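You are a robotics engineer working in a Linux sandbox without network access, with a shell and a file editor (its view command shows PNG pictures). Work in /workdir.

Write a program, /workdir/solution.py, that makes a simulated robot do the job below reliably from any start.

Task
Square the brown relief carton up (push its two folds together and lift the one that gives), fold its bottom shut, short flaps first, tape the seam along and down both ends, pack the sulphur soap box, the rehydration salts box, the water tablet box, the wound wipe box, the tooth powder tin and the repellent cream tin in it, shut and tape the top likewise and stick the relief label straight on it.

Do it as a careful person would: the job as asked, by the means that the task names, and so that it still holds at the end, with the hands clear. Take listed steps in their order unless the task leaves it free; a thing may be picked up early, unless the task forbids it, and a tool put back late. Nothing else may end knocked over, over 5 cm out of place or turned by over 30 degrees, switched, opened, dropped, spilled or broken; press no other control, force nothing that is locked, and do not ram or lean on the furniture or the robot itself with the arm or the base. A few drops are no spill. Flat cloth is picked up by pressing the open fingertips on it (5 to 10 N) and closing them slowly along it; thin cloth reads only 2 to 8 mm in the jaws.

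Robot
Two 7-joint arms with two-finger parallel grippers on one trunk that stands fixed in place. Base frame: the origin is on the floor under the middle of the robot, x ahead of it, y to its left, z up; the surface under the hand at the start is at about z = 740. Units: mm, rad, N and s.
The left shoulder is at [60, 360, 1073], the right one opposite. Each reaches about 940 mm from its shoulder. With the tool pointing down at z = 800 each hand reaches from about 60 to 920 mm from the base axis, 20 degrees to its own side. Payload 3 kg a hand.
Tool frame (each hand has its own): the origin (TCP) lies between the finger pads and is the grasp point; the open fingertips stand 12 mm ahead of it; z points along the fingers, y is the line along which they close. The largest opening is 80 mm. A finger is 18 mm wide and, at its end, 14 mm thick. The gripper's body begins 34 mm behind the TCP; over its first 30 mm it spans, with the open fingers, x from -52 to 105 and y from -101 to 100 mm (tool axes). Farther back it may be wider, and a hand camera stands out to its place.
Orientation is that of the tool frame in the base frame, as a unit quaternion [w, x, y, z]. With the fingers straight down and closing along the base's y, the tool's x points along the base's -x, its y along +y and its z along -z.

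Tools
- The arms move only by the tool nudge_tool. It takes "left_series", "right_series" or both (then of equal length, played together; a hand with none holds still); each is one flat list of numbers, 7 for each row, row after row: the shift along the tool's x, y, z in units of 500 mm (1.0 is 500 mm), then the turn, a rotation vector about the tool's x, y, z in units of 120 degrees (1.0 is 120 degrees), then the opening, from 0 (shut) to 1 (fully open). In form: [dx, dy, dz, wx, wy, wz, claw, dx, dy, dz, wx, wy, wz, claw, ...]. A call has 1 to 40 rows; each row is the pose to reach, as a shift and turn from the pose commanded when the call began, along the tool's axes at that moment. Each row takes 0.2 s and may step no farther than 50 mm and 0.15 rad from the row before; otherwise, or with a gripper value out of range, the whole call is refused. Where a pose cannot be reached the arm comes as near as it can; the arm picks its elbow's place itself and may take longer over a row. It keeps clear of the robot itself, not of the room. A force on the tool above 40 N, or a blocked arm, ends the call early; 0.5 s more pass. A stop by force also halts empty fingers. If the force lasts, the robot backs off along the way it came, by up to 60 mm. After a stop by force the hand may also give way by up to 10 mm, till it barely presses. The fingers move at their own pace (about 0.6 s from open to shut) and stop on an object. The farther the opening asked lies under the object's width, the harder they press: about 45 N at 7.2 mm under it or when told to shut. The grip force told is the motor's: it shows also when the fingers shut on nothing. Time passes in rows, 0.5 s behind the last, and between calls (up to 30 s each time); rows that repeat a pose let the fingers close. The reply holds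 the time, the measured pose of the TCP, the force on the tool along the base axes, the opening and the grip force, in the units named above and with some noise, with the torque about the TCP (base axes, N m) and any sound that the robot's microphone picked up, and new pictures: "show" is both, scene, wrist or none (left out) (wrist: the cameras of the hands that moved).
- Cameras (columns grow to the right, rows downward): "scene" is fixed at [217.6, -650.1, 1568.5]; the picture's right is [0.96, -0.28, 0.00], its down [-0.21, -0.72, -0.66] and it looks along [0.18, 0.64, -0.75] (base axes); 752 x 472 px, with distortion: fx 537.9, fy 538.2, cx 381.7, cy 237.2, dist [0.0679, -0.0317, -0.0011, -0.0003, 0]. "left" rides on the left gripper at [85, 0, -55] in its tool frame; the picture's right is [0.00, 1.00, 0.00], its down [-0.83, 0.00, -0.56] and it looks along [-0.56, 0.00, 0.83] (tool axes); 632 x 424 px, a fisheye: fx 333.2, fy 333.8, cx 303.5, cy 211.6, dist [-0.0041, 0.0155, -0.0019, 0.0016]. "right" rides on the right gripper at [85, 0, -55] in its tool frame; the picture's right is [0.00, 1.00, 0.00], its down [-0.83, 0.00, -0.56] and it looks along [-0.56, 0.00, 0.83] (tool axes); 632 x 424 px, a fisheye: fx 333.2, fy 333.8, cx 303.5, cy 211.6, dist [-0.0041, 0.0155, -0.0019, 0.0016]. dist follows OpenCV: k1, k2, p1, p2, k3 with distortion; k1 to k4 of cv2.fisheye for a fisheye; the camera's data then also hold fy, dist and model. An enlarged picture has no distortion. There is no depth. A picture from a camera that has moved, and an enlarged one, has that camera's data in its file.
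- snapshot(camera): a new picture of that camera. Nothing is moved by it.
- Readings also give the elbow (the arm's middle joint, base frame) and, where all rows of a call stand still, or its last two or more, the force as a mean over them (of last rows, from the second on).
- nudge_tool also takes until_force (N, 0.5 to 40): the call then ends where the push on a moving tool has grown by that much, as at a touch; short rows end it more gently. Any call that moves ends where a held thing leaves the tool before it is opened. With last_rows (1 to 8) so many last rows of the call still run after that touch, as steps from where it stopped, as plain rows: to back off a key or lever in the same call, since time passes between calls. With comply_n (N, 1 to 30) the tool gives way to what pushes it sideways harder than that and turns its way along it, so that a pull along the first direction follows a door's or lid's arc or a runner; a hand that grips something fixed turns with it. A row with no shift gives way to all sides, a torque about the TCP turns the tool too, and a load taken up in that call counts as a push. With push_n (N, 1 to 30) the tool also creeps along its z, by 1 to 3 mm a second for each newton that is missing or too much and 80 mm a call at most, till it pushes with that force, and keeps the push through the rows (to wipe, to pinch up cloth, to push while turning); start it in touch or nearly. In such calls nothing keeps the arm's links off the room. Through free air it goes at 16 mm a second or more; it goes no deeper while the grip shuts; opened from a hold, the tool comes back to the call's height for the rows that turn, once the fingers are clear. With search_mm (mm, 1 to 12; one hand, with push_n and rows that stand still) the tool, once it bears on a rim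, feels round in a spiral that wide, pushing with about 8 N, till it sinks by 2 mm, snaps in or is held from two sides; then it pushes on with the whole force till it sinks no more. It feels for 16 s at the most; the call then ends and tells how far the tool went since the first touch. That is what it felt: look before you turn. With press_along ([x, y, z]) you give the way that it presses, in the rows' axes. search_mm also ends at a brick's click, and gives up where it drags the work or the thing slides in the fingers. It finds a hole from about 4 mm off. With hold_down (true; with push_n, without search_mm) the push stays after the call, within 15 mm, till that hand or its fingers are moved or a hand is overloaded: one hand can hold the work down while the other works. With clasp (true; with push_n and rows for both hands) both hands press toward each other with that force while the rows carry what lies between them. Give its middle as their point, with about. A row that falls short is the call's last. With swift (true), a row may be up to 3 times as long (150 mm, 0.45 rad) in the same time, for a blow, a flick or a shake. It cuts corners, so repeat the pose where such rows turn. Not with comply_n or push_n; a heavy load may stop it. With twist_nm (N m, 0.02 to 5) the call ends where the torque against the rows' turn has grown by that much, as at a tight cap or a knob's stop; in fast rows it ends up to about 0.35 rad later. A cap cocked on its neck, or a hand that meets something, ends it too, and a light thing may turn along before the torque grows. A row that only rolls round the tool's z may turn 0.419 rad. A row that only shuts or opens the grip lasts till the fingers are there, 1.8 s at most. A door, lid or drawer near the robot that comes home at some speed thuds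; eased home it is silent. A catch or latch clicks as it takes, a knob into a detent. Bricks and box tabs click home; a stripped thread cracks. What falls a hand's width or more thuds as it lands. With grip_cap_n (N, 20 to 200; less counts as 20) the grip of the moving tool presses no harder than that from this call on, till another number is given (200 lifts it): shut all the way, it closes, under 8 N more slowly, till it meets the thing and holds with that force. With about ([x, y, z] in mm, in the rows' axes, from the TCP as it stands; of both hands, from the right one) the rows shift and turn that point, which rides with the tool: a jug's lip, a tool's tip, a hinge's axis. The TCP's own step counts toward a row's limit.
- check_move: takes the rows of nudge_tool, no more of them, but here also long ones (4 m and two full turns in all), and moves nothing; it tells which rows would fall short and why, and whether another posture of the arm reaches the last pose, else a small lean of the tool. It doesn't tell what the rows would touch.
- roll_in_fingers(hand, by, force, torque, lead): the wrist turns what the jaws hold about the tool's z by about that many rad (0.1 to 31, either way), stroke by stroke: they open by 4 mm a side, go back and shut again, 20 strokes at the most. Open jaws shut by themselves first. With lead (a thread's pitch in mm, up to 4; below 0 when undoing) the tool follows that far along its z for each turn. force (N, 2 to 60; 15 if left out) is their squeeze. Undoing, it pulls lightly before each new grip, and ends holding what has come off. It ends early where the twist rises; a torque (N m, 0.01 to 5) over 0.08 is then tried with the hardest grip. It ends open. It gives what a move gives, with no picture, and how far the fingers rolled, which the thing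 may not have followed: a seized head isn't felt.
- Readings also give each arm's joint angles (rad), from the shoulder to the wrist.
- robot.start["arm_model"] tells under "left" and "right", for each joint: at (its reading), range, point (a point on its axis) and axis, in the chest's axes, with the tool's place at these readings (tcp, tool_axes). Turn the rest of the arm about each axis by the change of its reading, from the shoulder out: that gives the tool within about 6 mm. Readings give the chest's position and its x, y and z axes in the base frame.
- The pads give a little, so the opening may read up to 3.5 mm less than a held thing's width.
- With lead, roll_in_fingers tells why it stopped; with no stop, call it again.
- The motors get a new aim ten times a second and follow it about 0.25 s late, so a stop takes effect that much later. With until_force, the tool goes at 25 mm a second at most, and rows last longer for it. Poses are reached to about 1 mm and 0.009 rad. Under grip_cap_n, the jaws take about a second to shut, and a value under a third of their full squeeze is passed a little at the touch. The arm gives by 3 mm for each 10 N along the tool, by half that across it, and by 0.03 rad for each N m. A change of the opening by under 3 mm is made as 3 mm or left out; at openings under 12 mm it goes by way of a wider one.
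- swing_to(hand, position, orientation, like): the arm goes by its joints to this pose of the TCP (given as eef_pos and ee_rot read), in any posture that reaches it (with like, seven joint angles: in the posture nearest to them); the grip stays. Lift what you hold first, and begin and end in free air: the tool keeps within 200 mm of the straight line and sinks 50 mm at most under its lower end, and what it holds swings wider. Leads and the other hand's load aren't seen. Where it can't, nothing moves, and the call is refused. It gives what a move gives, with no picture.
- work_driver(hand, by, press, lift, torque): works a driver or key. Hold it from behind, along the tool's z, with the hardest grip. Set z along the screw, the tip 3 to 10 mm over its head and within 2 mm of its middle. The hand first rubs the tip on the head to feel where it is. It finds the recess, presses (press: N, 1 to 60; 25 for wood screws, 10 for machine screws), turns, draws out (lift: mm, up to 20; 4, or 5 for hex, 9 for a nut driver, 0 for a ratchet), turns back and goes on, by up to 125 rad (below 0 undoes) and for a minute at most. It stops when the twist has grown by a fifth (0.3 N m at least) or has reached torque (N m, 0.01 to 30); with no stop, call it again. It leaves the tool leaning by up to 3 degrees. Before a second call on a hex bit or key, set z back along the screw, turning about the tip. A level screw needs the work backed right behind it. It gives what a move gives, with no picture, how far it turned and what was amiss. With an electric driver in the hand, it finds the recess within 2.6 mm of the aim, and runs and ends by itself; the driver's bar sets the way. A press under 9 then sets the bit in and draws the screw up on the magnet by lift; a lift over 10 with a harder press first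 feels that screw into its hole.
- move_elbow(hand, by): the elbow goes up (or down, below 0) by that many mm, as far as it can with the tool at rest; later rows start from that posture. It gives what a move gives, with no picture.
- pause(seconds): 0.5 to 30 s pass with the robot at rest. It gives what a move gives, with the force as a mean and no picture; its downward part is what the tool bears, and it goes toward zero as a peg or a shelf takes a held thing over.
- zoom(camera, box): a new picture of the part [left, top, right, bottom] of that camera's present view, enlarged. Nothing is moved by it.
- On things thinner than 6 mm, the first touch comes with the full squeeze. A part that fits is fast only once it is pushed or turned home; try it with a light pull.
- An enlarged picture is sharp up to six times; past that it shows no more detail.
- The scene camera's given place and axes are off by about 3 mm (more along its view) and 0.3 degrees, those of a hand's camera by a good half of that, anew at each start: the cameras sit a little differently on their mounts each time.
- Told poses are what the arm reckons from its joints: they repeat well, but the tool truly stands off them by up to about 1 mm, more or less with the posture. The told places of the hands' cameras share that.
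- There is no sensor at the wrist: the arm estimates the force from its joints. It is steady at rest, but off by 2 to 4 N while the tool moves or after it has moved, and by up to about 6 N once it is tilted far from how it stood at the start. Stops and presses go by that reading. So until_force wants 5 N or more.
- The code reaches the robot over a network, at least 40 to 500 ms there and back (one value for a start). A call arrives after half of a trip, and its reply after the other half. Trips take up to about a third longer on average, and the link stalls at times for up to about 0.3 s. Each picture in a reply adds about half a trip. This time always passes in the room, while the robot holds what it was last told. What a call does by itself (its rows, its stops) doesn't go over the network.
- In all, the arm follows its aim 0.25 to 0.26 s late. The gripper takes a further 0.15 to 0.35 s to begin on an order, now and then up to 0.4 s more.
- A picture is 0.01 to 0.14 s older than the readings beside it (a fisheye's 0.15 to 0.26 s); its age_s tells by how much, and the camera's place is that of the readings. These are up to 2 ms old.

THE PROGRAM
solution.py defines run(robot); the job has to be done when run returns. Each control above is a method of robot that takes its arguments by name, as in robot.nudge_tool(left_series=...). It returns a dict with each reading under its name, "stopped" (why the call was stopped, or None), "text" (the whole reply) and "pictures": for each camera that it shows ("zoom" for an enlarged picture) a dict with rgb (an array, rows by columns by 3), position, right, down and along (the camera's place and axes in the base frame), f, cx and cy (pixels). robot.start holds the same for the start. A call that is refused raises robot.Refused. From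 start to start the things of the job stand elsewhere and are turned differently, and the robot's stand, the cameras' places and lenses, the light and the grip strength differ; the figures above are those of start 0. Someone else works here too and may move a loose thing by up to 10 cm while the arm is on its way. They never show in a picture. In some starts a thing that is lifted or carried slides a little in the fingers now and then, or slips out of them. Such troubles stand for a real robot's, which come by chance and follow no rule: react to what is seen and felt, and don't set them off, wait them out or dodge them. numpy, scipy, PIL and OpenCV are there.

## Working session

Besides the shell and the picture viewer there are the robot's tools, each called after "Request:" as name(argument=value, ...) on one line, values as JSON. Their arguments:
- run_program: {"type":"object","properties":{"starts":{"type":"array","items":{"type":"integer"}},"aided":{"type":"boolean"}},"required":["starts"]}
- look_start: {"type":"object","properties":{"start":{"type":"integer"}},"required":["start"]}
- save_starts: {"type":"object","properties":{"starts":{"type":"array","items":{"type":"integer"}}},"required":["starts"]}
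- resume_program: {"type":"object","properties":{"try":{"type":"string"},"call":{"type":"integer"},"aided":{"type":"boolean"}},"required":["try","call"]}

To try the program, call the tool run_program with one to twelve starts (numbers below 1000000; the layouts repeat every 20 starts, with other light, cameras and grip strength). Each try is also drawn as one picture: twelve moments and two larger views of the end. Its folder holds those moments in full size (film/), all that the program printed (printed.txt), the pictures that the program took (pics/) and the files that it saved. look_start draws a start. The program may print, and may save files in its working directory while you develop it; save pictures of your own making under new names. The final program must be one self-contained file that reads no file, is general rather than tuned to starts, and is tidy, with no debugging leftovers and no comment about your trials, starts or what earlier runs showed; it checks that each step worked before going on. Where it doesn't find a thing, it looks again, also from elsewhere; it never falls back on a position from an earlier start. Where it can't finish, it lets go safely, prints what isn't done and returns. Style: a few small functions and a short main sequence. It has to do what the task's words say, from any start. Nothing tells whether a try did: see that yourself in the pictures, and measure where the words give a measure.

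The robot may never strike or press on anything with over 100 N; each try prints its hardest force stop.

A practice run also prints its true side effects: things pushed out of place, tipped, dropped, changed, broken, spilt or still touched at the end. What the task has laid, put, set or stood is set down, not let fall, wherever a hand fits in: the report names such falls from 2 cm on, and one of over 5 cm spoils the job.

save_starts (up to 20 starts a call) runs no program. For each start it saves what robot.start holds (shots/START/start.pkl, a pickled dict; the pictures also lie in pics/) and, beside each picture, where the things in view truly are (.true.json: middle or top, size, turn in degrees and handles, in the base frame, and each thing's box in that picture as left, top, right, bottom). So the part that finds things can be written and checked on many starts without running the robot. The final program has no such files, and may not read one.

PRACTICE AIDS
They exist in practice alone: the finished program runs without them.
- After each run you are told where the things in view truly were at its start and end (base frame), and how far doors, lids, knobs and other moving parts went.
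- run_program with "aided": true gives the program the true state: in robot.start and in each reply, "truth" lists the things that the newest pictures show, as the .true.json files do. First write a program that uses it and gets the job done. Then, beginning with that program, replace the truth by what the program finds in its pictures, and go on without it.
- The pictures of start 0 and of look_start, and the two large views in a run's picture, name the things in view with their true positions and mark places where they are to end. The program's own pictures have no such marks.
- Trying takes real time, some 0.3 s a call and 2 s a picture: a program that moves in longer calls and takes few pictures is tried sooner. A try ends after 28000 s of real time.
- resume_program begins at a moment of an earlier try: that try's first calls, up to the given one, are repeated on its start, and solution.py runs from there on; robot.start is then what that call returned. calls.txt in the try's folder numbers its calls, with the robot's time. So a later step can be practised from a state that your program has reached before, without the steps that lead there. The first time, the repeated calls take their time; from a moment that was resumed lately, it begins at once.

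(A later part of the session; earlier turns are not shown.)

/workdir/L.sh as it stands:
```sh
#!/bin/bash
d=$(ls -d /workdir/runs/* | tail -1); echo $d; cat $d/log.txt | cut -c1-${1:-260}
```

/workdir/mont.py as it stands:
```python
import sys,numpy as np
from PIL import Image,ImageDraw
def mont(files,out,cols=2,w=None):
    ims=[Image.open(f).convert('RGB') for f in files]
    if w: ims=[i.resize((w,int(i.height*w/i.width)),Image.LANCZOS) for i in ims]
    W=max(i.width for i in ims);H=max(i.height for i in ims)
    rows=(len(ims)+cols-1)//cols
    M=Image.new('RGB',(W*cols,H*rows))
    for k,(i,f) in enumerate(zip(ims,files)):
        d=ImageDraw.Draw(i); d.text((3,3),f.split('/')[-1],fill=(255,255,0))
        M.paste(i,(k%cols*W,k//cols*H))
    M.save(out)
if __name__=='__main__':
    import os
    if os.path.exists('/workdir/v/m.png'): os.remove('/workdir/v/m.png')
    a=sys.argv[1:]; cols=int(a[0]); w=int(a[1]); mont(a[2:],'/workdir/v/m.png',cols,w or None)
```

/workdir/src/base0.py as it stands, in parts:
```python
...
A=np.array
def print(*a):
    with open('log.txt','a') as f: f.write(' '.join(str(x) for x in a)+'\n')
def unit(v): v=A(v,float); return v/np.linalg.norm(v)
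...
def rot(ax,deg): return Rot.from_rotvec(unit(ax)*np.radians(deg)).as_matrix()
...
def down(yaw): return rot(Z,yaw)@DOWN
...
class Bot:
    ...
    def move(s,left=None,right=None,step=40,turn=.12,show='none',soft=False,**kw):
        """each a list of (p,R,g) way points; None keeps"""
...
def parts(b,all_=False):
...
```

View /workdir/v/m.png

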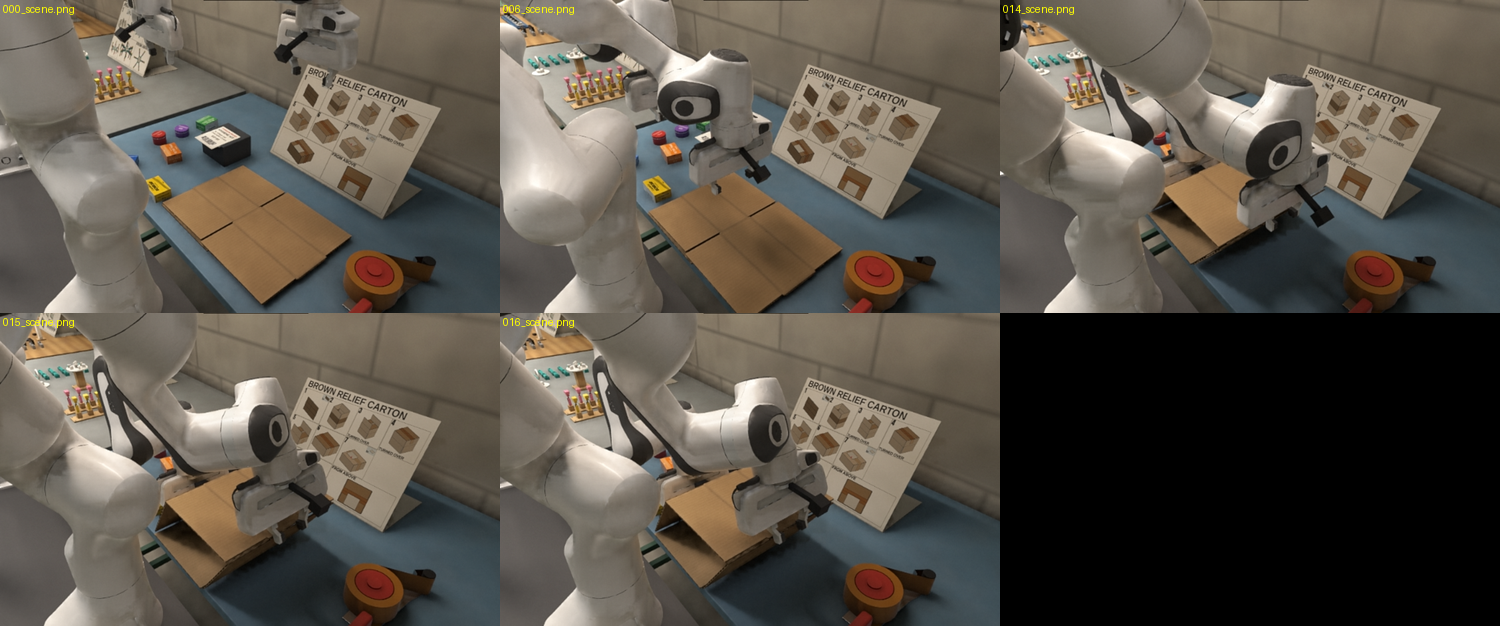

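```bash
cd /workdir; d=$(ls -d runs/* | tail -1); cat $d/calls.txt | cut -c1-150 | tail -5; ls $d/film
```

```text
10 22.5 s nudge_tool
11 24.3 s nudge_tool
12 25.8 s nudge_tool
13 28.0 s nudge_tool
14 28.3 s snapshot
00_0s.png
01_7s.png
02_7s.png
03_14s.png
04_19s.png
05_19s.png
06_26s.png
07_26s.png
08_28s.png
09_28s.png
10_28s.png
11_29s.png
```

View /workdir/runs/015_start8/film.png

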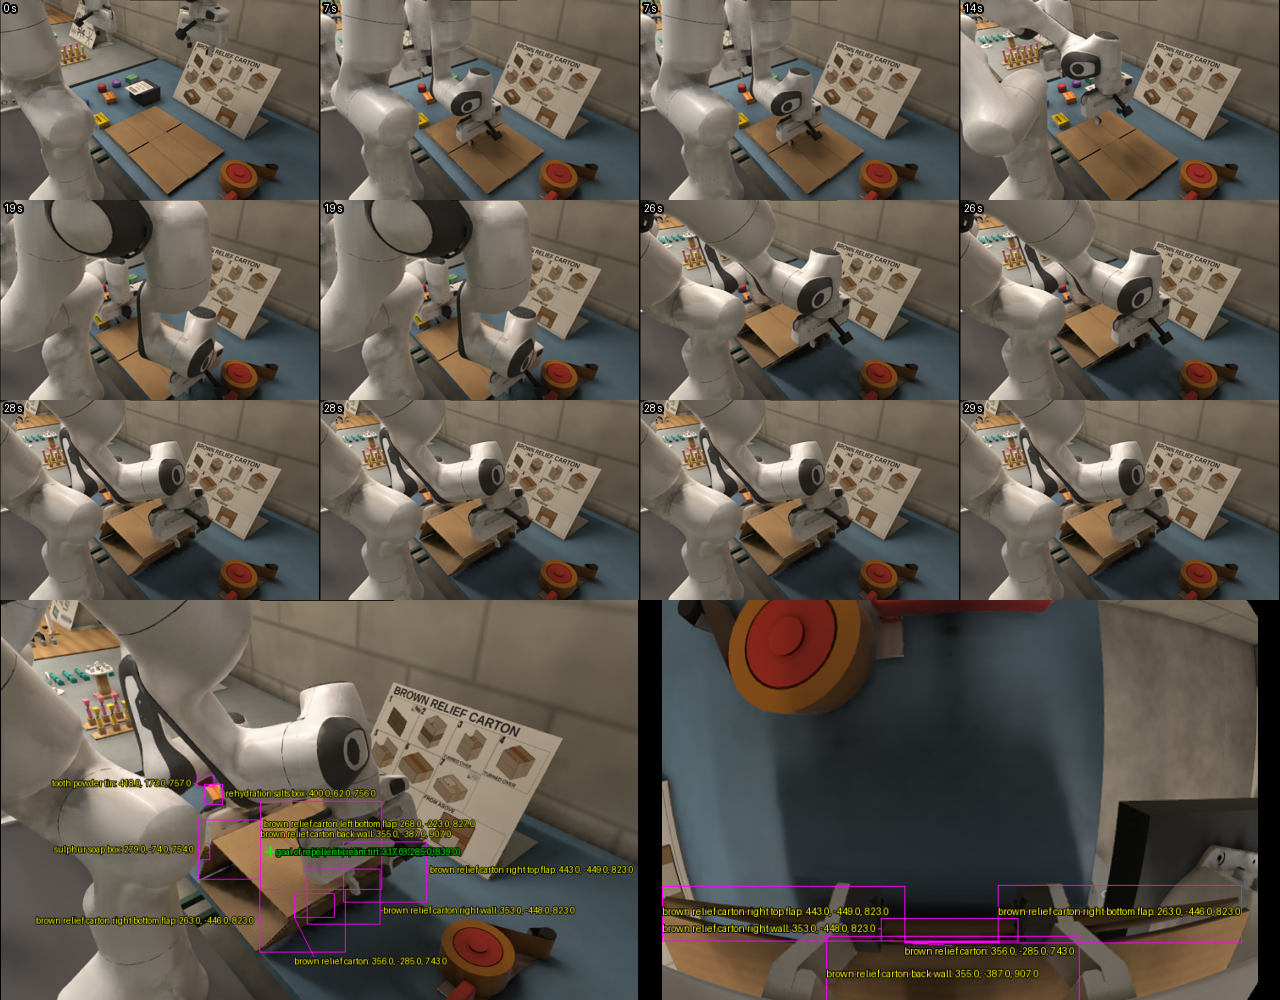

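```bash
cd /workdir; cat > src/e1.py <<'E'
sd=lambda a:np.sin(np.radians(a)); cd=lambda a:np.cos(np.radians(a))
def main(b):
    o=A([357,-246,740.]); Rc=rot(Z,-1)
    P=lambda u,v,z:o+Rc@A([u,v,z])
    RL=Rc@down(-90); RR=Rc@down(90)
    def dia(t,g,al,ar,vb,c=0,zb=0):
        g0=np.degrees(np.arctan2(190*sd(t),220+190*cd(t))); e=max(0,g0-g)
        L=A([vb+220*cd(e),zb+2+220*sd(e)]); R=A([vb-190*cd(t-e),zb+2+190*sd(t-e)])
        l=(P(0,L[0]+(9-c)*cd(al),L[1]-9*sd(al)+11),Rc@rot(X,-al)@down(-90))
        r=(P(0,R[0]-(9-c)*cd(ar),R[1]-9*sd(ar)+5),Rc@rot(X,ar)@down(90))
        return l,r
    def go(K,**kw):
        W=[dia(*k) for k in K]
        b.move(left=[w[0] for w in W],right=[w[1] for w in W],show='scene',**kw); parts(b)
    go([(t,11,0,0,-110-(t-30)*.7) for t in range(33,76,4)])
    go([(t,11,(t-75)*.3,(t-75)*.15,-110-(t-30)*.7) for t in range(78,111,4)])
    go([(t,11,(t-75)*.3,(t-75)*.15,-110-(t-30)*.7) for t in range(114,131,4)])
    go([(t,11,(t-75)*.3,(t-75)*.15,-110-(t-30)*.7) for t in range(134,143,4)])
    go([(t,11,(t-75)*.3,(t-75)*.15,-110-(t-30)*.7) for t in range(138,113,-4)])
    go([(t,11,(t-75)*.3,(t-75)*.15,-110-(t-30)*.7) for t in range(110,93,-4)])
    go([(t,11,(t-75)*.3,(t-75)*.15,-110-(t-30)*.7) for t in range(90,73,-4)])
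    go([(t,11,0,0,-110-(t-30)*.7) for t in range(70,53,-4)])
    b.move(left=(P(0,150,280),RL),right=(P(0,-350,280),RR),show='scene'); parts(b)
E
cat src/base0.py src/e1.py > solution.py
```

```text
(no output)
```

Request:
resume_program(try="015_start8", call=11, aided=true)

```text
start 8: the program ran to its end; ended at 34 s after 5 calls; force stops 1, the hardest at 48 N; side effects: relief carton right is still touched; relief carton left is still touched; picture: runs/016_start8/film.png
truly, at the start (base frame, mm): brown relief carton middle [403.0, -235.0, 742.0], turned -90.0 degrees; sulphur soap box middle [279.0, -74.0, 754.0], turned 87.0 degrees; brown relief carton inside top [363.0, -235.0, 838.0], turned -90.0 degrees; rehydration salts box middle [400.0, 62.0, 756.0], turned -102.0 degrees; water tablet box middle [271.0, 114.0, 752.0], turned 140.0 degrees; wound wipe box middle [604.0, 161.0, 755.0], turned -171.0 degrees; tooth powder tin middle [418.0, 173.0, 757.0], turned -168.0 degrees; repellent cream tin middle [504.0, 170.0, 754.0], turned 111.0 degrees; relief label middle [516.0, -34.0, 815.0], turned -90.0 degrees; carton leaflet middle [757.0, -330.0, 873.0], turned -90.0 degrees; label feeder middle [544.0, -34.0, 777.0], turned -90.0 degrees; brown relief carton back top flap middle [497.0, -425.0, 752.0], turned to 0.0 degrees (shut 90.0, open 0.0); brown relief carton left top flap middle [493.0, -220.0, 749.0], turned to 0.0 degrees (shut 90.0, open 0.0); brown relief carton right top flap middle [493.0, -440.0, 745.0], turned to -0.0 degrees (shut 90.0, open 0.0); brown relief carton front top flap middle [497.0, -235.0, 742.0], turned to 0.0 degrees (shut 90.0, open 0.0); brown relief carton back wall middle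 [403.0, -425.0, 752.0], turned to 178.0 degrees (shut 90.0, open 0.0)
truly, at the end (base frame, mm): brown relief carton middle [358.0, -359.0, 823.0], turned -92.0 degrees; sulphur soap box middle [279.0, -74.0, 754.0], turned 87.0 degrees; brown relief carton inside top [317.0, -430.0, 888.0], turned -92.0 degrees; rehydration salts box middle [400.0, 62.0, 756.0], turned -102.0 degrees; water tablet box middle [271.0, 114.0, 752.0], turned 140.0 degrees; wound wipe box middle [604.0, 161.0, 755.0], turned -171.0 degrees; tooth powder tin middle [418.0, 173.0, 757.0], turned -168.0 degrees; repellent cream tin middle [504.0, 170.0, 754.0], turned 111.0 degrees; relief label middle [516.0, -34.0, 815.0], turned -90.0 degrees; brown relief carton left wall middle [360.0, -291.0, 1001.0], turned to 135.0 degrees (shut 90.0, open 0.0); brown relief carton right wall middle [356.0, -441.0, 837.0], turned to 135.0 degrees (shut 90.0, open 0.0); brown relief carton back wall middle [358.0, -372.0, 1015.0], turned to 45.0 degrees (shut 90.0, open 0.0); brown relief carton left top flap middle [450.0, -293.0, 1001.0], turned to 0.0 degrees (shut 90.0, open 0.0); brown relief carton left bottom flap middle [270.0, -288.0, 1001.0], turned to 0.0 degrees (shut 90.0, open 0.0); brown relief carton right bottom flap middle [266.0, -438.0, 837.0], turned to 0.0 degrees (shut 90.0, open 0.0); brown relief carton right top flap middle [446.0, -443.0, 837.0], turned to -0.0 degrees (shut 90.0, open 0.0)
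truly, parts that move: brown relief carton back top flap turns from 90 (shut) to 0 (open) degrees: 0 at the start, 0 to 0 on the way, 0 at the end; brown relief carton left top flap turns from 90 (shut) to 0 (open) degrees: 0 at the start, 0 to 0 on the way, 0 at the end; brown relief carton right top flap turns from 90 (shut) to 0 (open) degrees: -0 at the start, -0 to -0 on the way, -0 at the end; brown relief carton front top flap turns from 90 (shut) to 0 (open) degrees: 0 at the start, 0 to 0 on the way, 0 at the end; brown relief carton back wall turns from 90 (shut) to 0 (open) degrees: 178 at the start, 45 to 178 on the way, 45 at the end; brown relief carton left wall turns from 90 (shut) to 0 (open) degrees: 2 at the start, 2 to 135.1 on the way, 135 at the end; brown relief carton right wall turns from 90 (shut) to 0 (open) degrees: 2 at the start, 2 to 135 on the way, 135 at the end; brown relief carton back bottom flap turns from 90 (shut) to 0 (open) degrees: 0 at the start, 0 to 0.3 on the way, 0.3 at the end
```

```bash
cd /workdir; ./L.sh 170; d=$(ls -d runs/* | tail -1); python3 mont.py 3 500 $(ls $d/pics/*scene.png | tail -9)
```

```text
/workdir/runs/016_start8
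[27] l [358, -173, 837] e[0, 0, 0] 0.02 F[2, 10, 0] 
[27] r [352, -516, 895] e[-1, -1, 1] 0.00 F[1, -8, 0] 
   T C [354.0, -286.0, 783.0] yaw -91.0 tilt 22 | kw 105 | lbf 0 | ltf 0 | lw 75 | rbf 0 | rtf -0 | rw 75
[30] l [356, -231, 888] e[-1, -2, 1] 0.01 F[0, 3, 0] 
[30] r [353, -479, 927] e[0, 1, 0] 0.00 F[2, -1, -1] 
   T C [352.0, -357.0, 807.0] yaw -91.0 tilt 37 | ktf 0 | kw 60 | lbf 0 | ltf 0 | lw 120 | rbf 0 | rtf -0 | rw 120
[32] l [360, -256, 910] e[3, 6, 4] 0.05 F[2, 29, 5] 
[32] r [354, -459, 936] e[1, -7, 1] 0.01 F[1, -33, -2] 
   T C [355.0, -364.0, 820.0] yaw -91.0 tilt 46 | kw 45 | lbf 0 | ltf 0 | lw 135 | rbf 0 | rtf -0 | rw 135
[33] l [362, -257, 913] e[6, 21, 0] 0.04 F[0, 9, 1] in row 2 (right hand): the force on the tool passed its limit at 48 N (t
[33] r [354, -458, 937] e[1, -28, 2] 0.05 F[0, -9, -1] in row 2 (right hand): the force on the tool passed its limit at 48 N (t
HALT stopped in row 2 (right hand): the force on the tool passed its limit at 48 N (the readings are from after the stop); the commanded pose is now the measured one
```

View /workdir/v/m.png

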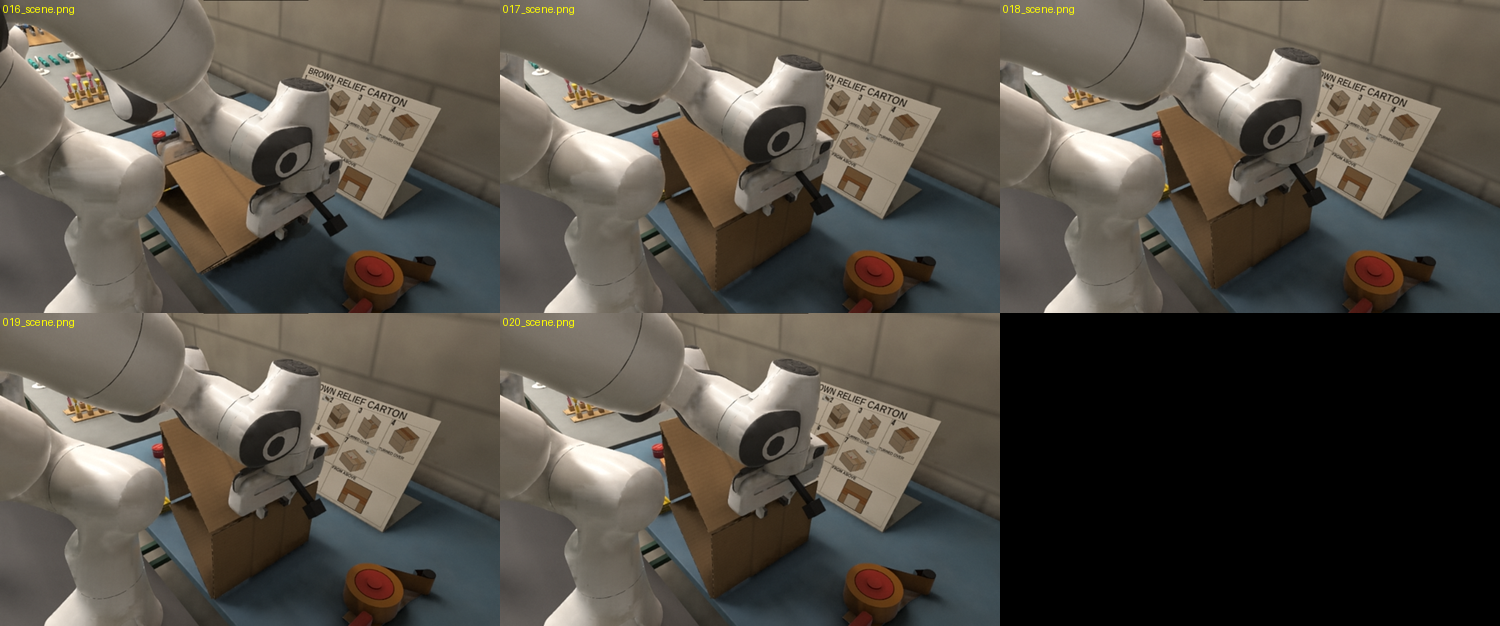

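```bash
cd /workdir; cat runs/016_start8/calls.txt | tail -6; python3 - <<'E'
s=open('/workdir/src/e1.py').read()
i=s.index("    go([(t,11,0,0,-110-(t-30)*.7) for t in range(33")
j=s.index("    b.move(left=(P(0,150,280)")
s=s[:i]+'''    for a,c in ((126,110),(106,98),(94,86),(82,74),(70,62),(58,50)):
        go([(t,11,max(0,t-75)*.3,max(0,t-75)*.15,-110-(t-30)*.7) for t in range(a,c-1,-4)])
'''+s[j:]
open('/workdir/src/e1.py','w').write(s)
E
cat src/base0.py src/e1.py > solution.py
```

```text
11 24.3 s nudge_tool
12 27.2 s nudge_tool
13 30.0 s nudge_tool
14 31.9 s nudge_tool
15 33.1 s nudge_tool
16 33.4 s snapshot
```

Request:
resume_program(try="016_start8", call=14, aided=true)

```text
start 8: the program ran to its end; ended at 34 s after 2 calls; force stops 1, the hardest at 44 N; side effects: relief carton right is still touched; relief carton left is still touched; picture: runs/017_start8/film.png
truly, at the start (base frame, mm): brown relief carton middle [403.0, -235.0, 742.0], turned -90.0 degrees; sulphur soap box middle [279.0, -74.0, 754.0], turned 87.0 degrees; brown relief carton inside top [363.0, -235.0, 838.0], turned -90.0 degrees; rehydration salts box middle [400.0, 62.0, 756.0], turned -102.0 degrees; water tablet box middle [271.0, 114.0, 752.0], turned 140.0 degrees; wound wipe box middle [604.0, 161.0, 755.0], turned -171.0 degrees; tooth powder tin middle [418.0, 173.0, 757.0], turned -168.0 degrees; repellent cream tin middle [504.0, 170.0, 754.0], turned 111.0 degrees; relief label middle [516.0, -34.0, 815.0], turned -90.0 degrees; carton leaflet middle [757.0, -330.0, 873.0], turned -90.0 degrees; label feeder middle [544.0, -34.0, 777.0], turned -90.0 degrees; brown relief carton back top flap middle [497.0, -425.0, 752.0], turned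 to 0.0 degrees (shut 90.0, open 0.0); brown relief carton left top flap middle [493.0, -220.0, 749.0], turned to 0.0 degrees (shut 90.0, open 0.0); brown relief carton right top flap middle [493.0, -440.0, 745.0], turned to -0.0 degrees (shut 90.0, open 0.0); brown relief carton front top flap middle [497.0, -235.0, 742.0], turned to 0.0 degrees (shut 90.0, open 0.0); brown relief carton back wall middle [403.0, -425.0, 752.0], turned to 178.0 degrees (shut 90.0, open 0.0)
truly, at the end (base frame, mm): brown relief carton middle [356.0, -365.0, 820.0], turned -91.0 degrees; sulphur soap box middle [279.0, -74.0, 754.0], turned 87.0 degrees; brown relief carton inside top [314.0, -433.0, 887.0], turned -91.0 degrees; rehydration salts box middle [400.0, 62.0, 756.0], turned -102.0 degrees; tooth powder tin middle [418.0, 173.0, 757.0], turned -168.0 degrees; brown relief carton left wall middle [357.0, -289.0, 995.0], turned to 135.0 degrees (shut 90.0, open 0.0); brown relief carton right wall middle [354.0, -446.0, 837.0], turned to 135.0 degrees (shut 90.0, open 0.0); brown relief carton back wall middle [355.0, -370.0, 1013.0], turned to 45.0 degrees (shut 90.0, open 0.0); brown relief carton left top flap middle [447.0, -291.0, 995.0], turned to 0.0 degrees (shut 90.0, open 0.0); brown relief carton left bottom flap middle [267.0, -287.0, 995.0], turned to 0.0 degrees (shut 90.0, open 0.0); brown relief carton right top flap middle [444.0, -448.0, 837.0], turned to -0.0 degrees (shut 90.0, open 0.0); brown relief carton right bottom flap middle [264.0, -444.0, 837.0], turned to 0.0 degrees (shut 90.0, open 0.0); brown relief carton back top flap middle [449.0, -372.0, 1013.0], turned to 0.0 degrees (shut 90.0, open 0.0); brown relief carton back bottom flap middle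 [262.0, -368.0, 1012.0], turned to 0.3 degrees (shut 90.0, open 0.0); brown relief carton front top flap middle [449.0, -367.0, 820.0], turned to 0.0 degrees (shut 90.0, open 0.0); brown relief carton front bottom flap middle [262.0, -363.0, 820.0], turned to 0.1 degrees (shut 90.0, open 0.0)
truly, parts that move: brown relief carton back top flap turns from 90 (shut) to 0 (open) degrees: 0 at the start, 0 to 0 on the way, 0 at the end; brown relief carton left top flap turns from 90 (shut) to 0 (open) degrees: 0 at the start, 0 to 0 on the way, 0 at the end; brown relief carton right top flap turns from 90 (shut) to 0 (open) degrees: -0 at the start, -0 to -0 on the way, -0 at the end; brown relief carton front top flap turns from 90 (shut) to 0 (open) degrees: 0 at the start, 0 to 0 on the way, 0 at the end; brown relief carton back wall turns from 90 (shut) to 0 (open) degrees: 178 at the start, 45 to 178 on the way, 45 at the end; brown relief carton left wall turns from 90 (shut) to 0 (open) degrees: 31 at the start, 31 to 135.1 on the way, 135 at the end; brown relief carton right wall turns from 90 (shut) to 0 (open) degrees: 31 at the start, 31 to 135 on the way, 135 at the end; brown relief carton left bottom flap turns from 90 (shut) to 0 (open) degrees: 0 at the start, 0 to 0 on the way, 0 at the end
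```

```bash
cd /workdir; ./L.sh 170; d=$(ls -d runs/* | tail -1); python3 mont.py 3 400 $(ls $d/pics/*scene.png | tail -6)
```

```text
/workdir/runs/017_start8
[33] l [360, -254, 911] e[3, -25, 24] 0.16 F[0, 7, 1] in row 2 (left hand): the force on the tool passed its limit at 44 N (th
[33] r [354, -460, 936] e[1, 20, 9] 0.04 F[1, -8, -1] in row 2 (left hand): the force on the tool passed its limit at 44 N (th
HALT stopped in row 2 (left hand): the force on the tool passed its limit at 44 N (the readings are from after the stop); the commanded pose is now the measured one
```

View /workdir/v/m.png

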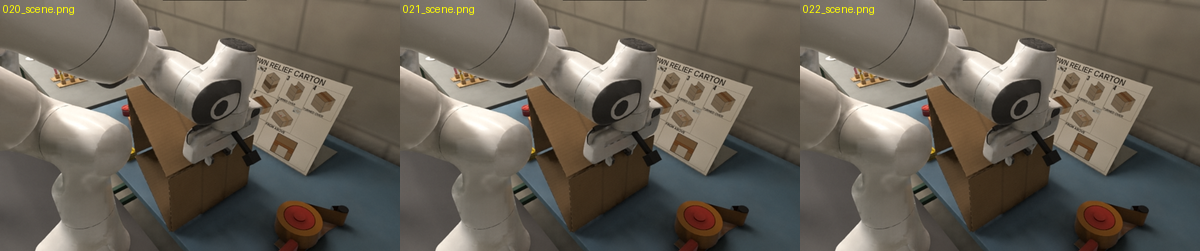

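```bash
cd /workdir; python3 - <<'E'
s=open('/workdir/src/e1.py').read()
s=s.replace("    for a,c in ((126,110),","    b.cmd['left']=(b.cmd['left'][0]-[3,6,4],b.cmd['left'][1]); b.cmd['right']=(b.cmd['right'][0]+[0,7,0],b.cmd['right'][1])\n    for a,c in ((118,110),")
open('/workdir/src/e1.py','w').write(s)
E
cat src/base0.py src/e1.py > solution.py
```

```text
(no output)
```

Request:
resume_program(try="016_start8", call=14, aided=true)

```text
start 8: the program ran to its end; ended at 40 s after 6 calls; force stops 1, the hardest at 43 N; side effects: relief carton right is still touched; picture: runs/018_start8/film.png
truly, at the start (base frame, mm): brown relief carton middle [403.0, -235.0, 742.0], turned -90.0 degrees; sulphur soap box middle [279.0, -74.0, 754.0], turned 87.0 degrees; brown relief carton inside top [363.0, -235.0, 838.0], turned -90.0 degrees; rehydration salts box middle [400.0, 62.0, 756.0], turned -102.0 degrees; water tablet box middle [271.0, 114.0, 752.0], turned 140.0 degrees; wound wipe box middle [604.0, 161.0, 755.0], turned -171.0 degrees; tooth powder tin middle [418.0, 173.0, 757.0], turned -168.0 degrees; repellent cream tin middle [504.0, 170.0, 754.0], turned 111.0 degrees; relief label middle [516.0, -34.0, 815.0], turned -90.0 degrees; carton leaflet middle [757.0, -330.0, 873.0], turned -90.0 degrees; label feeder middle [544.0, -34.0, 777.0], turned -90.0 degrees; brown relief carton back top flap middle [497.0, -425.0, 752.0], turned to 0.0 degrees (shut 90.0, open 0.0); brown relief carton left top flap middle [493.0, -220.0, 749.0], turned to 0.0 degrees (shut 90.0, open 0.0); brown relief carton right top flap middle [493.0, -440.0, 745.0], turned to -0.0 degrees (shut 90.0, open 0.0); brown relief carton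 front top flap middle [497.0, -235.0, 742.0], turned to 0.0 degrees (shut 90.0, open 0.0); brown relief carton back wall middle [403.0, -425.0, 752.0], turned to 178.0 degrees (shut 90.0, open 0.0)
truly, at the end (base frame, mm): brown relief carton middle [354.0, -321.0, 742.0], turned -91.0 degrees; sulphur soap box middle [279.0, -74.0, 754.0], turned 87.0 degrees; tooth powder tin middle [418.0, 173.0, 757.0], turned -168.0 degrees; brown relief carton right wall middle [350.0, -473.0, 829.0], turned to 65.3 degrees (shut 90.0, open 0.0); brown relief carton left wall middle [355.0, -249.0, 831.0], turned to 65.3 degrees (shut 90.0, open 0.0); brown relief carton right top flap middle [440.0, -475.0, 829.0], turned to -0.0 degrees (shut 90.0, open 0.0); brown relief carton back wall middle [352.0, -400.0, 918.0], turned to 114.7 degrees (shut 90.0, open 0.0); brown relief carton right bottom flap middle [260.0, -470.0, 829.0], turned to 0.0 degrees (shut 90.0, open 0.0); brown relief carton left top flap middle [445.0, -251.0, 831.0], turned to 0.0 degrees (shut 90.0, open 0.0); brown relief carton left bottom flap middle [266.0, -247.0, 831.0], turned to 0.0 degrees (shut 90.0, open 0.0); brown relief carton back top flap middle [446.0, -403.0, 918.0], turned to 0.1 degrees (shut 90.0, open 0.0); brown relief carton back bottom flap middle [258.0, -398.0, 918.0], turned to 0.4 degrees (shut 90.0, open 0.0); red tape gun middle [427.0, -651.0, 769.0], turned 2.0 degrees; brown relief carton front top flap middle [448.0, -324.0, 742.0], turned to 0.3 degrees (shut 90.0, open 0.0); brown relief carton front bottom flap middle [260.0, -319.0, 742.0], turned to 0.1 degrees (shut 90.0, open 0.0); label feeder middle [544.0, -34.0, 777.0], turned -90.0 degrees
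truly, parts that move: brown relief carton back top flap turns from 90 (shut) to 0 (open) degrees: 0 at the start, 0 to 0.1 on the way, 0.1 at the end; brown relief carton left top flap turns from 90 (shut) to 0 (open) degrees: 0 at the start, 0 to 0 on the way, 0 at the end; brown relief carton right top flap turns from 90 (shut) to 0 (open) degrees: -0 at the start, -0 to -0 on the way, -0 at the end; brown relief carton front top flap turns from 90 (shut) to 0 (open) degrees: 0 at the start, 0 to 0.3 on the way, 0.3 at the end; brown relief carton back wall turns from 90 (shut) to 0 (open) degrees: 178 at the start, 45 to 178 on the way, 114.7 at the end; brown relief carton left wall turns from 90 (shut) to 0 (open) degrees: 31 at the start, 31 to 135.1 on the way, 65.3 at the end; brown relief carton right wall turns from 90 (shut) to 0 (open) degrees: 31 at the start, 31 to 135 on the way, 65.3 at the end; brown relief carton left bottom flap turns from 90 (shut) to 0 (open) degrees: 0 at the start, 0 to 0 on the way, 0 at the end
```

```bash
cd /workdir; ./L.sh 170; d=$(ls -d runs/* | tail -1); python3 mont.py 3 400 $(ls $d/pics/*scene.png | tail -6)
```

```text
/workdir/runs/018_start8
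[33] l [356, -230, 890] e[-1, 0, 3] 0.04 F[0, 1, -1] 
[33] r [352, -479, 925] e[0, 1, -1] 0.02 F[1, -1, 0] 
   T C [351.0, -367.0, 803.0] yaw -91.0 tilt 34 | fbf 0 | ftf 0 | kbf 0 | ktf 0 | kw 58 | lbf 0 | ltf 0 | lw 122 | rbf 0 | rtf -0 | rw 122
[35] l [357, -210, 876] e[-1, 0, 4] 0.04 F[0, 1, -1] 
[35] r [352, -492, 917] e[0, 1, -2] 0.02 F[1, -2, 0] 
   T C [352.0, -353.0, 776.0] yaw -91.0 tilt 18 | fbf 0 | ftf 0 | kbf 0 | ktf 0 | kw 78 | lbf 0 | ltf 0 | lw 102 | rbf 0 | rtf -0 | rw 102
[36] l [357, -191, 860] e[-1, 1, 4] 0.04 F[1, 1, 1] 
[36] r [352, -504, 905] e[0, 1, -2] 0.02 F[1, 0, 0] 
   T C [354.0, -346.0, 742.0] yaw -91.0 tilt 0 | fbf 0 | ftf 0 | kbf 0 | ktf 0 | kw 100 | lbf 0 | ltf 0 | lw 80 | rbf 0 | rtf -0 | rw 80
[38] l [357, -174, 843] e[-1, 1, 5] 0.04 F[2, 1, 0] 
[38] r [352, -514, 897] e[0, 1, 2] 0.02 F[-2, -4, 10] 
   T C [354.0, -346.0, 742.0] yaw -91.0 tilt 0 | fbf 0 | ftf 0 | kbf 0 | ktf 0 | kw 103 | lbf 0 | ltf 0 | lw 77 | rbf 0 | rtf -0 | rw 77
[39] l [360, -162, 830] e[1, -2, 11] 0.04 F[2, 1, -2] in row 3 (right hand): the force on the tool passed its limit at 43 N (t
[39] r [354, -523, 894] e[2, 0, 13] 0.04 F[2, 0, -1] in row 3 (right hand): the force on the tool passed its limit at 43 N (t
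HALT stopped in row 3 (right hand): the force on the tool passed its limit at 43 N (the readings are from after the stop); the commanded pose is now the measured one
```

View /workdir/v/m.png

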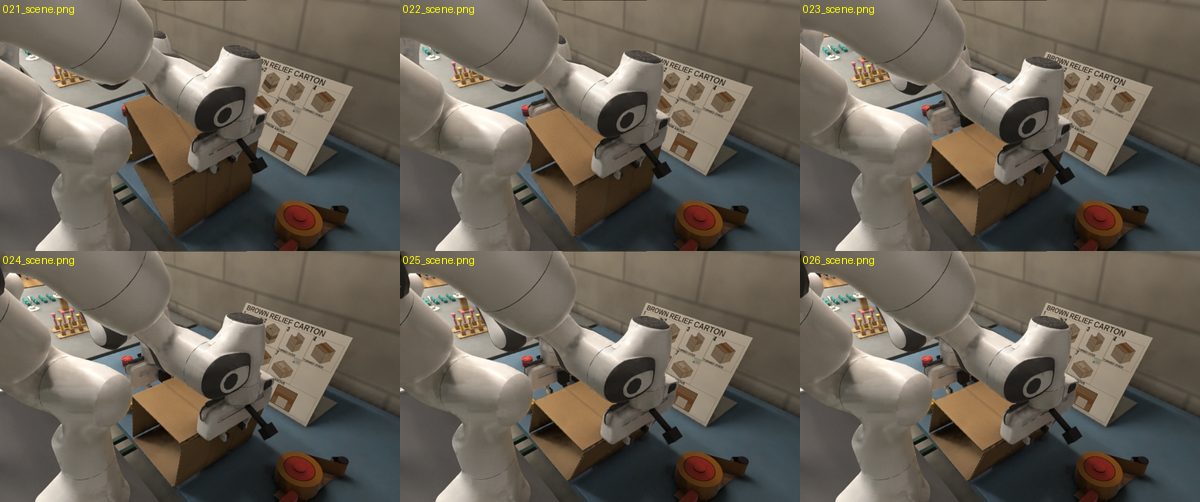

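```bash
cd /workdir; python3 - <<'E'
import json,glob,pickle
import numpy as np
for s in range(20):
    T={}
    for f in glob.glob(f'shots/{s}/pics/*.true.json')+glob.glob(f'runs/007_start{s}/truth.json'):
        d=json.load(open(f))
        if isinstance(d,dict): d=d.get('things',list(d.values()))
        for t in d:
            if isinstance(t,dict): T[t['name']]=t
            else:
                for u in t: T[u['name']]=u
    g=lambda n:(f"({T[n]['centre'][0]:.0f},{T[n]['centre'][1]:.0f}) {T[n]['yaw']:.0f}" if n in T else '-')
    G=[T[n]['centre'] for n in T if n.endswith((' box',' tin'))]
    G=np.array(G) if G else np.zeros((1,3))
    print(s,'C',g('brown relief carton'),'gun',g('red tape gun'),'feed',g('label feeder'),'leaf',g('carton leaflet'),'goods',len(G),'x',G[:,0].min(),G[:,0].max(),'y',G[:,1].min(),G[:,1].max())
E
```

```text
0 C (465,-46) -77 gun (439,-458) 0 feed (568,159) -101 leaf - goods 6 x 277.0 588.0 y 136.0 393.0
1 C (435,-172) -69 gun - feed (481,63) -82 leaf - goods 6 x 281.0 643.0 y 39.0 314.0
2 C (474,-235) -77 gun - feed (683,-25) -92 leaf - goods 6 x 442.0 728.0 y -72.0 169.0
3 C (403,-85) -90 gun (427,-501) 2 feed (544,116) -90 leaf (757,-180) -90 goods 6 x 286.0 629.0 y 134.0 316.0
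4 C (419,-103) -78 gun (579,-460) -22 feed - leaf - goods 6 x 381.0 759.0 y 77.0 299.0
5 C (608,-55) -125 gun (616,-495) -2 feed (710,172) -87 leaf - goods 6 x 442.0 714.0 y 133.0 349.0
6 C (471,-220) -70 gun - feed (666,1) -103 leaf - goods 6 x 388.0 718.0 y -34.0 179.0
7 C (403,-85) -90 gun (427,-501) 2 feed (544,116) -90 leaf (757,-180) -90 goods 6 x 270.0 646.0 y 85.0 329.0
8 C (403,-235) -90 gun - feed (544,-34) -90 leaf (757,-330) -90 goods 6 x 271.0 604.0 y -74.0 173.0
9 C (503,-135) -90 gun (527,-551) 2 feed (644,66) -90 leaf (857,-230) -90 goods 6 x 424.0 664.0 y 12.0 265.0
10 C (463,-234) -61 gun - feed (613,16) -82 leaf - goods 6 x 334.0 672.0 y -41.0 240.0
11 C (376,-173) -92 gun - feed (544,66) -90 leaf (757,-230) -90 goods 6 x 249.0 618.0 y 17.0 250.0
12 C (436,-162) -105 gun - feed (536,60) -88 leaf (772,-321) -101 goods 6 x 254.0 648.0 y 56.0 210.0
13 C (499,-118) -80 gun - feed (656,103) -81 leaf - goods 6 x 386.0 722.0 y 60.0 307.0
14 C (543,-70) -82 gun - feed - leaf - goods 6 x 416.0 652.0 y 197.0 424.0
15 C (530,-264) -79 gun - feed - leaf - goods 6 x 396.0 766.0 y -105.0 232.0
16 C (644,-76) -95 gun - feed - leaf - goods 6 x 413.0 731.0 y 99.0 334.0
17 C (387,-175) -90 gun - feed (544,16) -90 leaf (757,-280) -90 goods 6 x 292.0 548.0 y 50.0 220.0
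18 C (528,-201) -65 gun - feed - leaf - goods 6 x 488.0 790.0 y 31.0 254.0
19 C (601,-200) -100 gun - feed - leaf - goods 6 x 481.0 803.0 y -23.0 210.0
```

```bash
cd /workdir; cat > kin.py <<'E'
import numpy as np, pickle
from scipy.spatial.transform import Rotation as Rot
from devlib import *
S=pickle.load(open('/workdir/shots/3/start.pkl','rb')); M=S['arm_model']; CH=A(S['chest position'])
def rod(a,t):
    K=A([[0,-a[2],a[1]],[a[2],0,-a[0]],[-a[1],a[0],0]]); return np.eye(3)+np.sin(t)*K+(1-np.cos(t))*K@K
def fk(h,q):
    m=M[h]; R=np.eye(3); t=np.zeros(3); P=[];Ax=[]
    for i in range(7):
        a=unit(m['axis'][i]); p=A(m['point'][i]); P.append(R@p+t+CH); Ax.append(R@a)
        Q=rod(a,q[i]-m['at'][i]); t=t+R@(p-Q@p); R=R@Q
    return R@A(m['tcp'])+t+CH,R@A(m['tool_axes']).T,A(P),A(Ax)
def ik(h,q,p,R,q0=None,n=30,k=.1):
    q=A(q,float); lo,hi=A(M[h]['range']).T
    for _ in range(n):
        c,Rc,P,Ax=fk(h,q); e=np.r_[(p-c)/300,Rot.from_matrix(R@Rc.T).as_rotvec()]
        J=np.vstack([np.cross(Ax,c-P).T/300,Ax.T]); Ji=J.T@np.linalg.inv(J@J.T+1e-3*np.eye(6))
        d=Ji@e
        if q0 is not None: d+=(np.eye(7)-np.linalg.pinv(J)@J)@(A(q0)-q)*k
        q=np.clip(q+np.clip(d,-.3,.3),lo,hi)
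    c,Rc,P,Ax=fk(h,q)
    return q,np.linalg.norm(p-c),Rot.from_matrix(R@Rc.T).magnitude(),P
def path(h,q,W,q0=None,show=True):
    p,R=fk(h,q)[:2]; lo,hi=A(M[h]['range']).T
    for p1,R1 in W:
        p1=A(p1,float); rv=Rot.from_matrix(R.T@R1).as_rotvec(); m=int(max(1,np.linalg.norm(p1-p)/40,np.linalg.norm(rv)/.15))
        for j in range(1,m+1): q,e,er,P=ik(h,q,p+(p1-p)*j/m,R@Rot.from_rotvec(rv*j/m).as_matrix(),q0,n=4 if j<m else 12)
        p,R=p1,R1
        if show: print(h[0],p1.round(),'q',q.round(2),'marg',np.minimum(q-lo,hi-q).min().round(2),'err',round(e),round(er,2),'elb',P[3].round(),'wr',P[4].round())
    return q
E
python3 - <<'E'
import sys; sys.path.insert(0,'/workdir')
from kin import *
q0=[0,0,0,2.2,0,.9,-.8]
for cx,cy in((354,-346),(450,-250),(620,-250)):
  for h,s in(('left',1),('right',-1)):
    q=M[h]['at']
    R=rot(X,-s*75)@down(s*90)
    path(h,q,[([cx,cy+s*200,1000],down(s*90)),([cx,cy+s*120,860],R),([cx,cy+s*120,920],rot(Y,90)@R)],q0)
    q=M[h]['at']
    R=rot(X,-s*90)@down(-s*90)
    path(h,q,[([cx,cy+s*200,1000],down(-s*90)),([cx,cy+s*120,880],R),([cx,cy+s*120,920],rot(Y,90)@R),([cx,cy+s*120,920],rot(Y,179)@R),([cx,cy+s*120,790],rot(X,-s*70)@down(s*90))],q0)
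E
```

```text
l [ 354. -146. 1000.] q [ 1.02  0.19  0.03  2.02 -0.01  0.94  2.08] marg 0.0 err 0 0.54 elb [ 131.  240. 1368.] wr [ 310.  -70. 1207.]
l [ 354. -226.  860.] q [0.4  0.68 0.62 2.06 2.33 0.7  0.07] marg 0.53 err 0 0.0 elb [ 273.  219. 1276.] wr [348. -49. 998.]
l [ 354. -226.  920.] q [0.07 0.82 0.89 2.05 1.83 0.84 1.81] marg 0.27 err 0 0.0 elb [ 321.  279. 1251.] wr [ 388.  -21. 1005.]
l [ 354. -146. 1000.] q [ 0.59  0.21  0.48  2.02 -0.12  0.94 -0.45] marg 1.02 err 0 0.0 elb [ 153.  253. 1367.] wr [ 316.  -67. 1207.]
l [ 354. -226.  880.] q [-0.09  1.67  1.04  2.03 -1.03 -0.58 -0.79] marg 0.0 err 10 0.04 elb [ 376.  318. 1001.] wr [292. -19. 818.]
l [ 354. -226.  920.] q [-0.25  1.73  1.29  2.24 -0.46 -0.46  0.07] marg 0.0 err 28 0.14 elb [ 379.  361. 1001.] wr [285. -14. 931.]
l [ 354. -226.  920.] q [-0.29  1.73  1.44  2.28  0.01 -0.45  1.08] marg 0.0 err 55 0.3 elb [ 381.  370. 1013.] wr [296. -13. 998.]
l [ 354. -226.  790.] q [-0.17  1.73  1.3   2.12  0.24 -0.5   1.04] marg 0.0 err 45 0.13 elb [ 378.  333. 1002.] wr [297. -44. 926.]
r [ 354. -546. 1000.] q [-0.68 -0.53  0.12  2.79  0.08  0.89  0.95] marg 0.25 err 0 0.0 elb [  -4. -296. 1387.] wr [ 283. -495. 1207.]
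r [ 354. -466.  860.] q [-0.49  0.41 -0.3   2.42  0.81  1.62  0.16] marg 0.61 err 0 0.0 elb [ 223. -475. 1332.] wr [ 340. -643.  998.]
r [ 354. -466.  920.] q [-0.27  0.53 -0.49  2.22  0.68  2.07  1.65] marg 0.42 err 0 0.0 elb [ 264. -457. 1309.] wr [ 401. -668. 1008.]
r [ 354. -546. 1000.] q [-0.15 -0.58 -0.44  2.78 -0.3   0.92 -1.91] marg 0.25 err 0 0.0 elb [ -54. -378. 1378.] wr [ 271. -517. 1207.]
r [ 354. -466.  880.] q [-0.84  0.51 -0.    2.33  0.75  1.79 -2.94] marg 0.7 err 0 0.0 elb [ 210. -529. 1309.] wr [ 337. -673.  966.]
r [ 354. -466.  920.] q [-0.69  0.4  -0.16  2.37  0.78  1.89 -1.36] marg 0.67 err 0 0.0 elb [ 205. -497. 1332.] wr [ 335. -673. 1006.]
r [ 354. -466.  920.] q [-0.54  0.42 -0.31  2.36  0.8   1.93  0.16] marg 0.68 err 0 0.0 elb [ 218. -485. 1330.] wr [ 338. -673. 1007.]
r [ 354. -466.  790.] q [-0.51  0.56 -0.24  2.39  0.85  1.45  0.08] marg 0.65 err 0 0.0 elb [ 255. -492. 1299.] wr [ 347. -631.  943.]
l [ 450.  -50. 1000.] q [ 0.65  0.13  0.16  2.09 -0.03  0.92  2.08] marg 0.0 err 0 0.32 elb [ 149.  275. 1375.] wr [ 391.   15. 1207.]
l [ 450. -130.  860.] q [0.17 0.64 0.58 2.13 2.01 0.79 0.26] marg 0.85 err 0 0.0 elb [ 292.  275. 1286.] wr [428.  48. 996.]
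l [ 450. -130.  920.] q [-0.01  0.69  0.67  2.07  1.64  1.09  1.99] marg 0.09 err 0 0.0 elb [ 311.  310. 1276.] wr [ 469.   79. 1000.]
l [ 450.  -50. 1000.] q [ 0.42  0.14  0.4   2.09 -0.07  0.92 -0.71] marg 0.94 err 0 0.0 elb [ 156.  282. 1375.] wr [ 393.   17. 1207.]
l [ 450. -130.  880.] q [ 0.28  0.63  0.39  2.16  2.08  1.18 -2.93] marg 0.72 err 0 0.0 elb [ 291.  262. 1282.] wr [432.  77. 966.]
l [ 450. -130.  920.] q [ 0.16  0.56  0.52  2.2   2.07  1.11 -1.32] marg 0.8 err 0 0.0 elb [ 278.  283. 1304.] wr [ 428.   77. 1005.]
l [ 450. -130.  920.] q [0.01 0.61 0.68 2.19 2.02 1.03 0.19] marg 0.84 err 0 0.0 elb [ 294.  305. 1294.] wr [ 432.   77. 1006.]
l [ 450. -130.  790.] q [0.18 0.81 0.57 2.03 1.99 0.69 0.17] marg 0.87 err 0 0.0 elb [ 324.  265. 1240.] wr [435.  35. 942.]
r [ 450. -450. 1000.] q [-0.41 -0.36  0.19  2.64  0.09  0.85  1.28] marg 0.4 err 0 0.0 elb [  35. -332. 1397.] wr [ 366. -425. 1207.]
r [ 450. -370.  860.] q [-0.37  0.42 -0.11  2.38  1.06  1.51  0.29] marg 0.66 err 0 0.0 elb [ 247. -442. 1328.] wr [ 425. -548.  995.]
r [ 450. -370.  920.] q [-0.27  0.52 -0.22  2.17  0.93  1.95  1.87] marg 0.21 err 0 0.0 elb [ 273. -437. 1308.] wr [ 479. -577. 1004.]
r [ 450. -450. 1000.] q [ 0.01 -0.36 -0.23  2.64 -0.11  0.86 -1.71] marg 0.4 err 0 0.0 elb [  24. -379. 1397.] wr [ 363. -437. 1207.]
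r [ 450. -370.  880.] q [-0.66  0.53  0.12  2.31  1.03  1.68 -2.85] marg 0.73 err 0 0.0 elb [ 248. -493. 1305.] wr [ 425. -577.  964.]
r [ 450. -370.  920.] q [-0.55  0.41  0.01  2.35  1.06  1.76 -1.24] marg 0.69 err 0 0.0 elb [ 233. -465. 1329.] wr [ 421. -577. 1003.]
r [ 450. -370.  920.] q [-0.45  0.42 -0.09  2.34  1.08  1.79  0.3 ] marg 0.69 err 0 0.0 elb [ 240. -455. 1329.] wr [ 423. -577. 1004.]
r [ 450. -370.  790.] q [-0.39  0.57 -0.04  2.33  1.08  1.35  0.21] marg 0.7 err 0 0.0 elb [ 280. -456. 1295.] wr [ 432. -535.  942.]
l [ 620.  -50. 1000.] q [ 0.8   0.52 -0.2   1.53  0.11  1.1   2.08] marg 0.0 err 0 0.06 elb [ 231.  209. 1307.] wr [ 546.   -3. 1207.]
l [ 620. -130.  860.] q [0.09 0.93 0.58 1.64 1.52 0.72 0.64] marg 0.8 err 0 0.0 elb [ 349.  287. 1207.] wr [568.  52. 982.]
l [ 620. -130.  920.] q [0.09 0.96 0.51 1.5  1.39 1.18 2.08] marg 0.0 err 0 0.24 elb [ 356.  293. 1194.] wr [616.  85. 984.]
l [ 620.  -50. 1000.] q [ 0.43  0.52  0.25  1.53 -0.14  1.1  -0.86] marg 1.2 err 0 0.0 elb [ 258.  246. 1306.] wr [ 553.    7. 1207.]
l [ 620. -130.  880.] q [-0.46  1.73  1.39  1.74  0.26  0.29 -2.08] marg 0.0 err 16 0.05 elb [ 374.  424. 1009.] wr [549.  80. 937.]
l [ 620. -130.  920.] q [-0.23  1.1   0.97  1.68  1.39  0.7  -1.02] marg 0.62 err 0 0.0 elb [ 371.  362. 1174.] wr [574.  77. 995.]
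l [ 620. -130.  920.] q [-0.03  0.92  0.68  1.68  1.63  0.91  0.52] marg 0.81 err 0 0.0 elb [ 352.  316. 1213.] wr [575.  77. 996.]
l [ 620. -130.  790.] q [0.13 1.06 0.57 1.55 1.45 0.64 0.63] marg 0.66 err 0 0.0 elb [ 361.  275. 1165.] wr [568.  40. 928.]
r [ 620. -450. 1000.] q [ 0.05  0.14 -0.21  2.09  0.04  0.92  1.39] marg 0.69 err 0 0.0 elb [ 184. -371. 1375.] wr [ 534. -434. 1207.]
r [ 620. -370.  860.] q [-0.43  0.71  0.09  1.86  1.09  1.5   0.56] marg 1.02 err 0 0.0 elb [ 306. -466. 1260.] wr [ 573. -551.  986.]
r [ 620. -370.  920.] q [-0.36  0.84 -0.02  1.58  1.07  1.99  2.08] marg 0.0 err 0 0.11 elb [ 331. -464. 1223.] wr [ 624. -583.  992.]
r [ 620. -450. 1000.] q [-0.14  0.13 -0.02  2.09  0.    0.92 -1.73] marg 0.95 err 0 0.0 elb [ 183. -379. 1375.] wr [ 533. -436. 1207.]
r [ 620. -370.  880.] q [-0.76  0.85  0.42  1.8   1.01  1.57 -2.53] marg 0.88 err 0 0.0 elb [ 291. -534. 1225.] wr [ 569. -577.  952.]
r [ 620. -370.  920.] q [-0.63  0.72  0.27  1.83  1.12  1.67 -0.95] marg 1.0 err 0 0.0 elb [ 290. -502. 1257.] wr [ 569. -577.  992.]
r [ 620. -370.  920.] q [-0.54  0.71  0.16  1.83  1.17  1.73  0.58] marg 1.02 err 0 0.0 elb [ 297. -486. 1259.] wr [ 570. -577.  993.]
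r [ 620. -370.  790.] q [-0.43  0.83  0.11  1.81  1.05  1.37  0.51] marg 0.9 err 0 0.0 elb [ 325. -472. 1227.] wr [ 577. -538.  933.]
```

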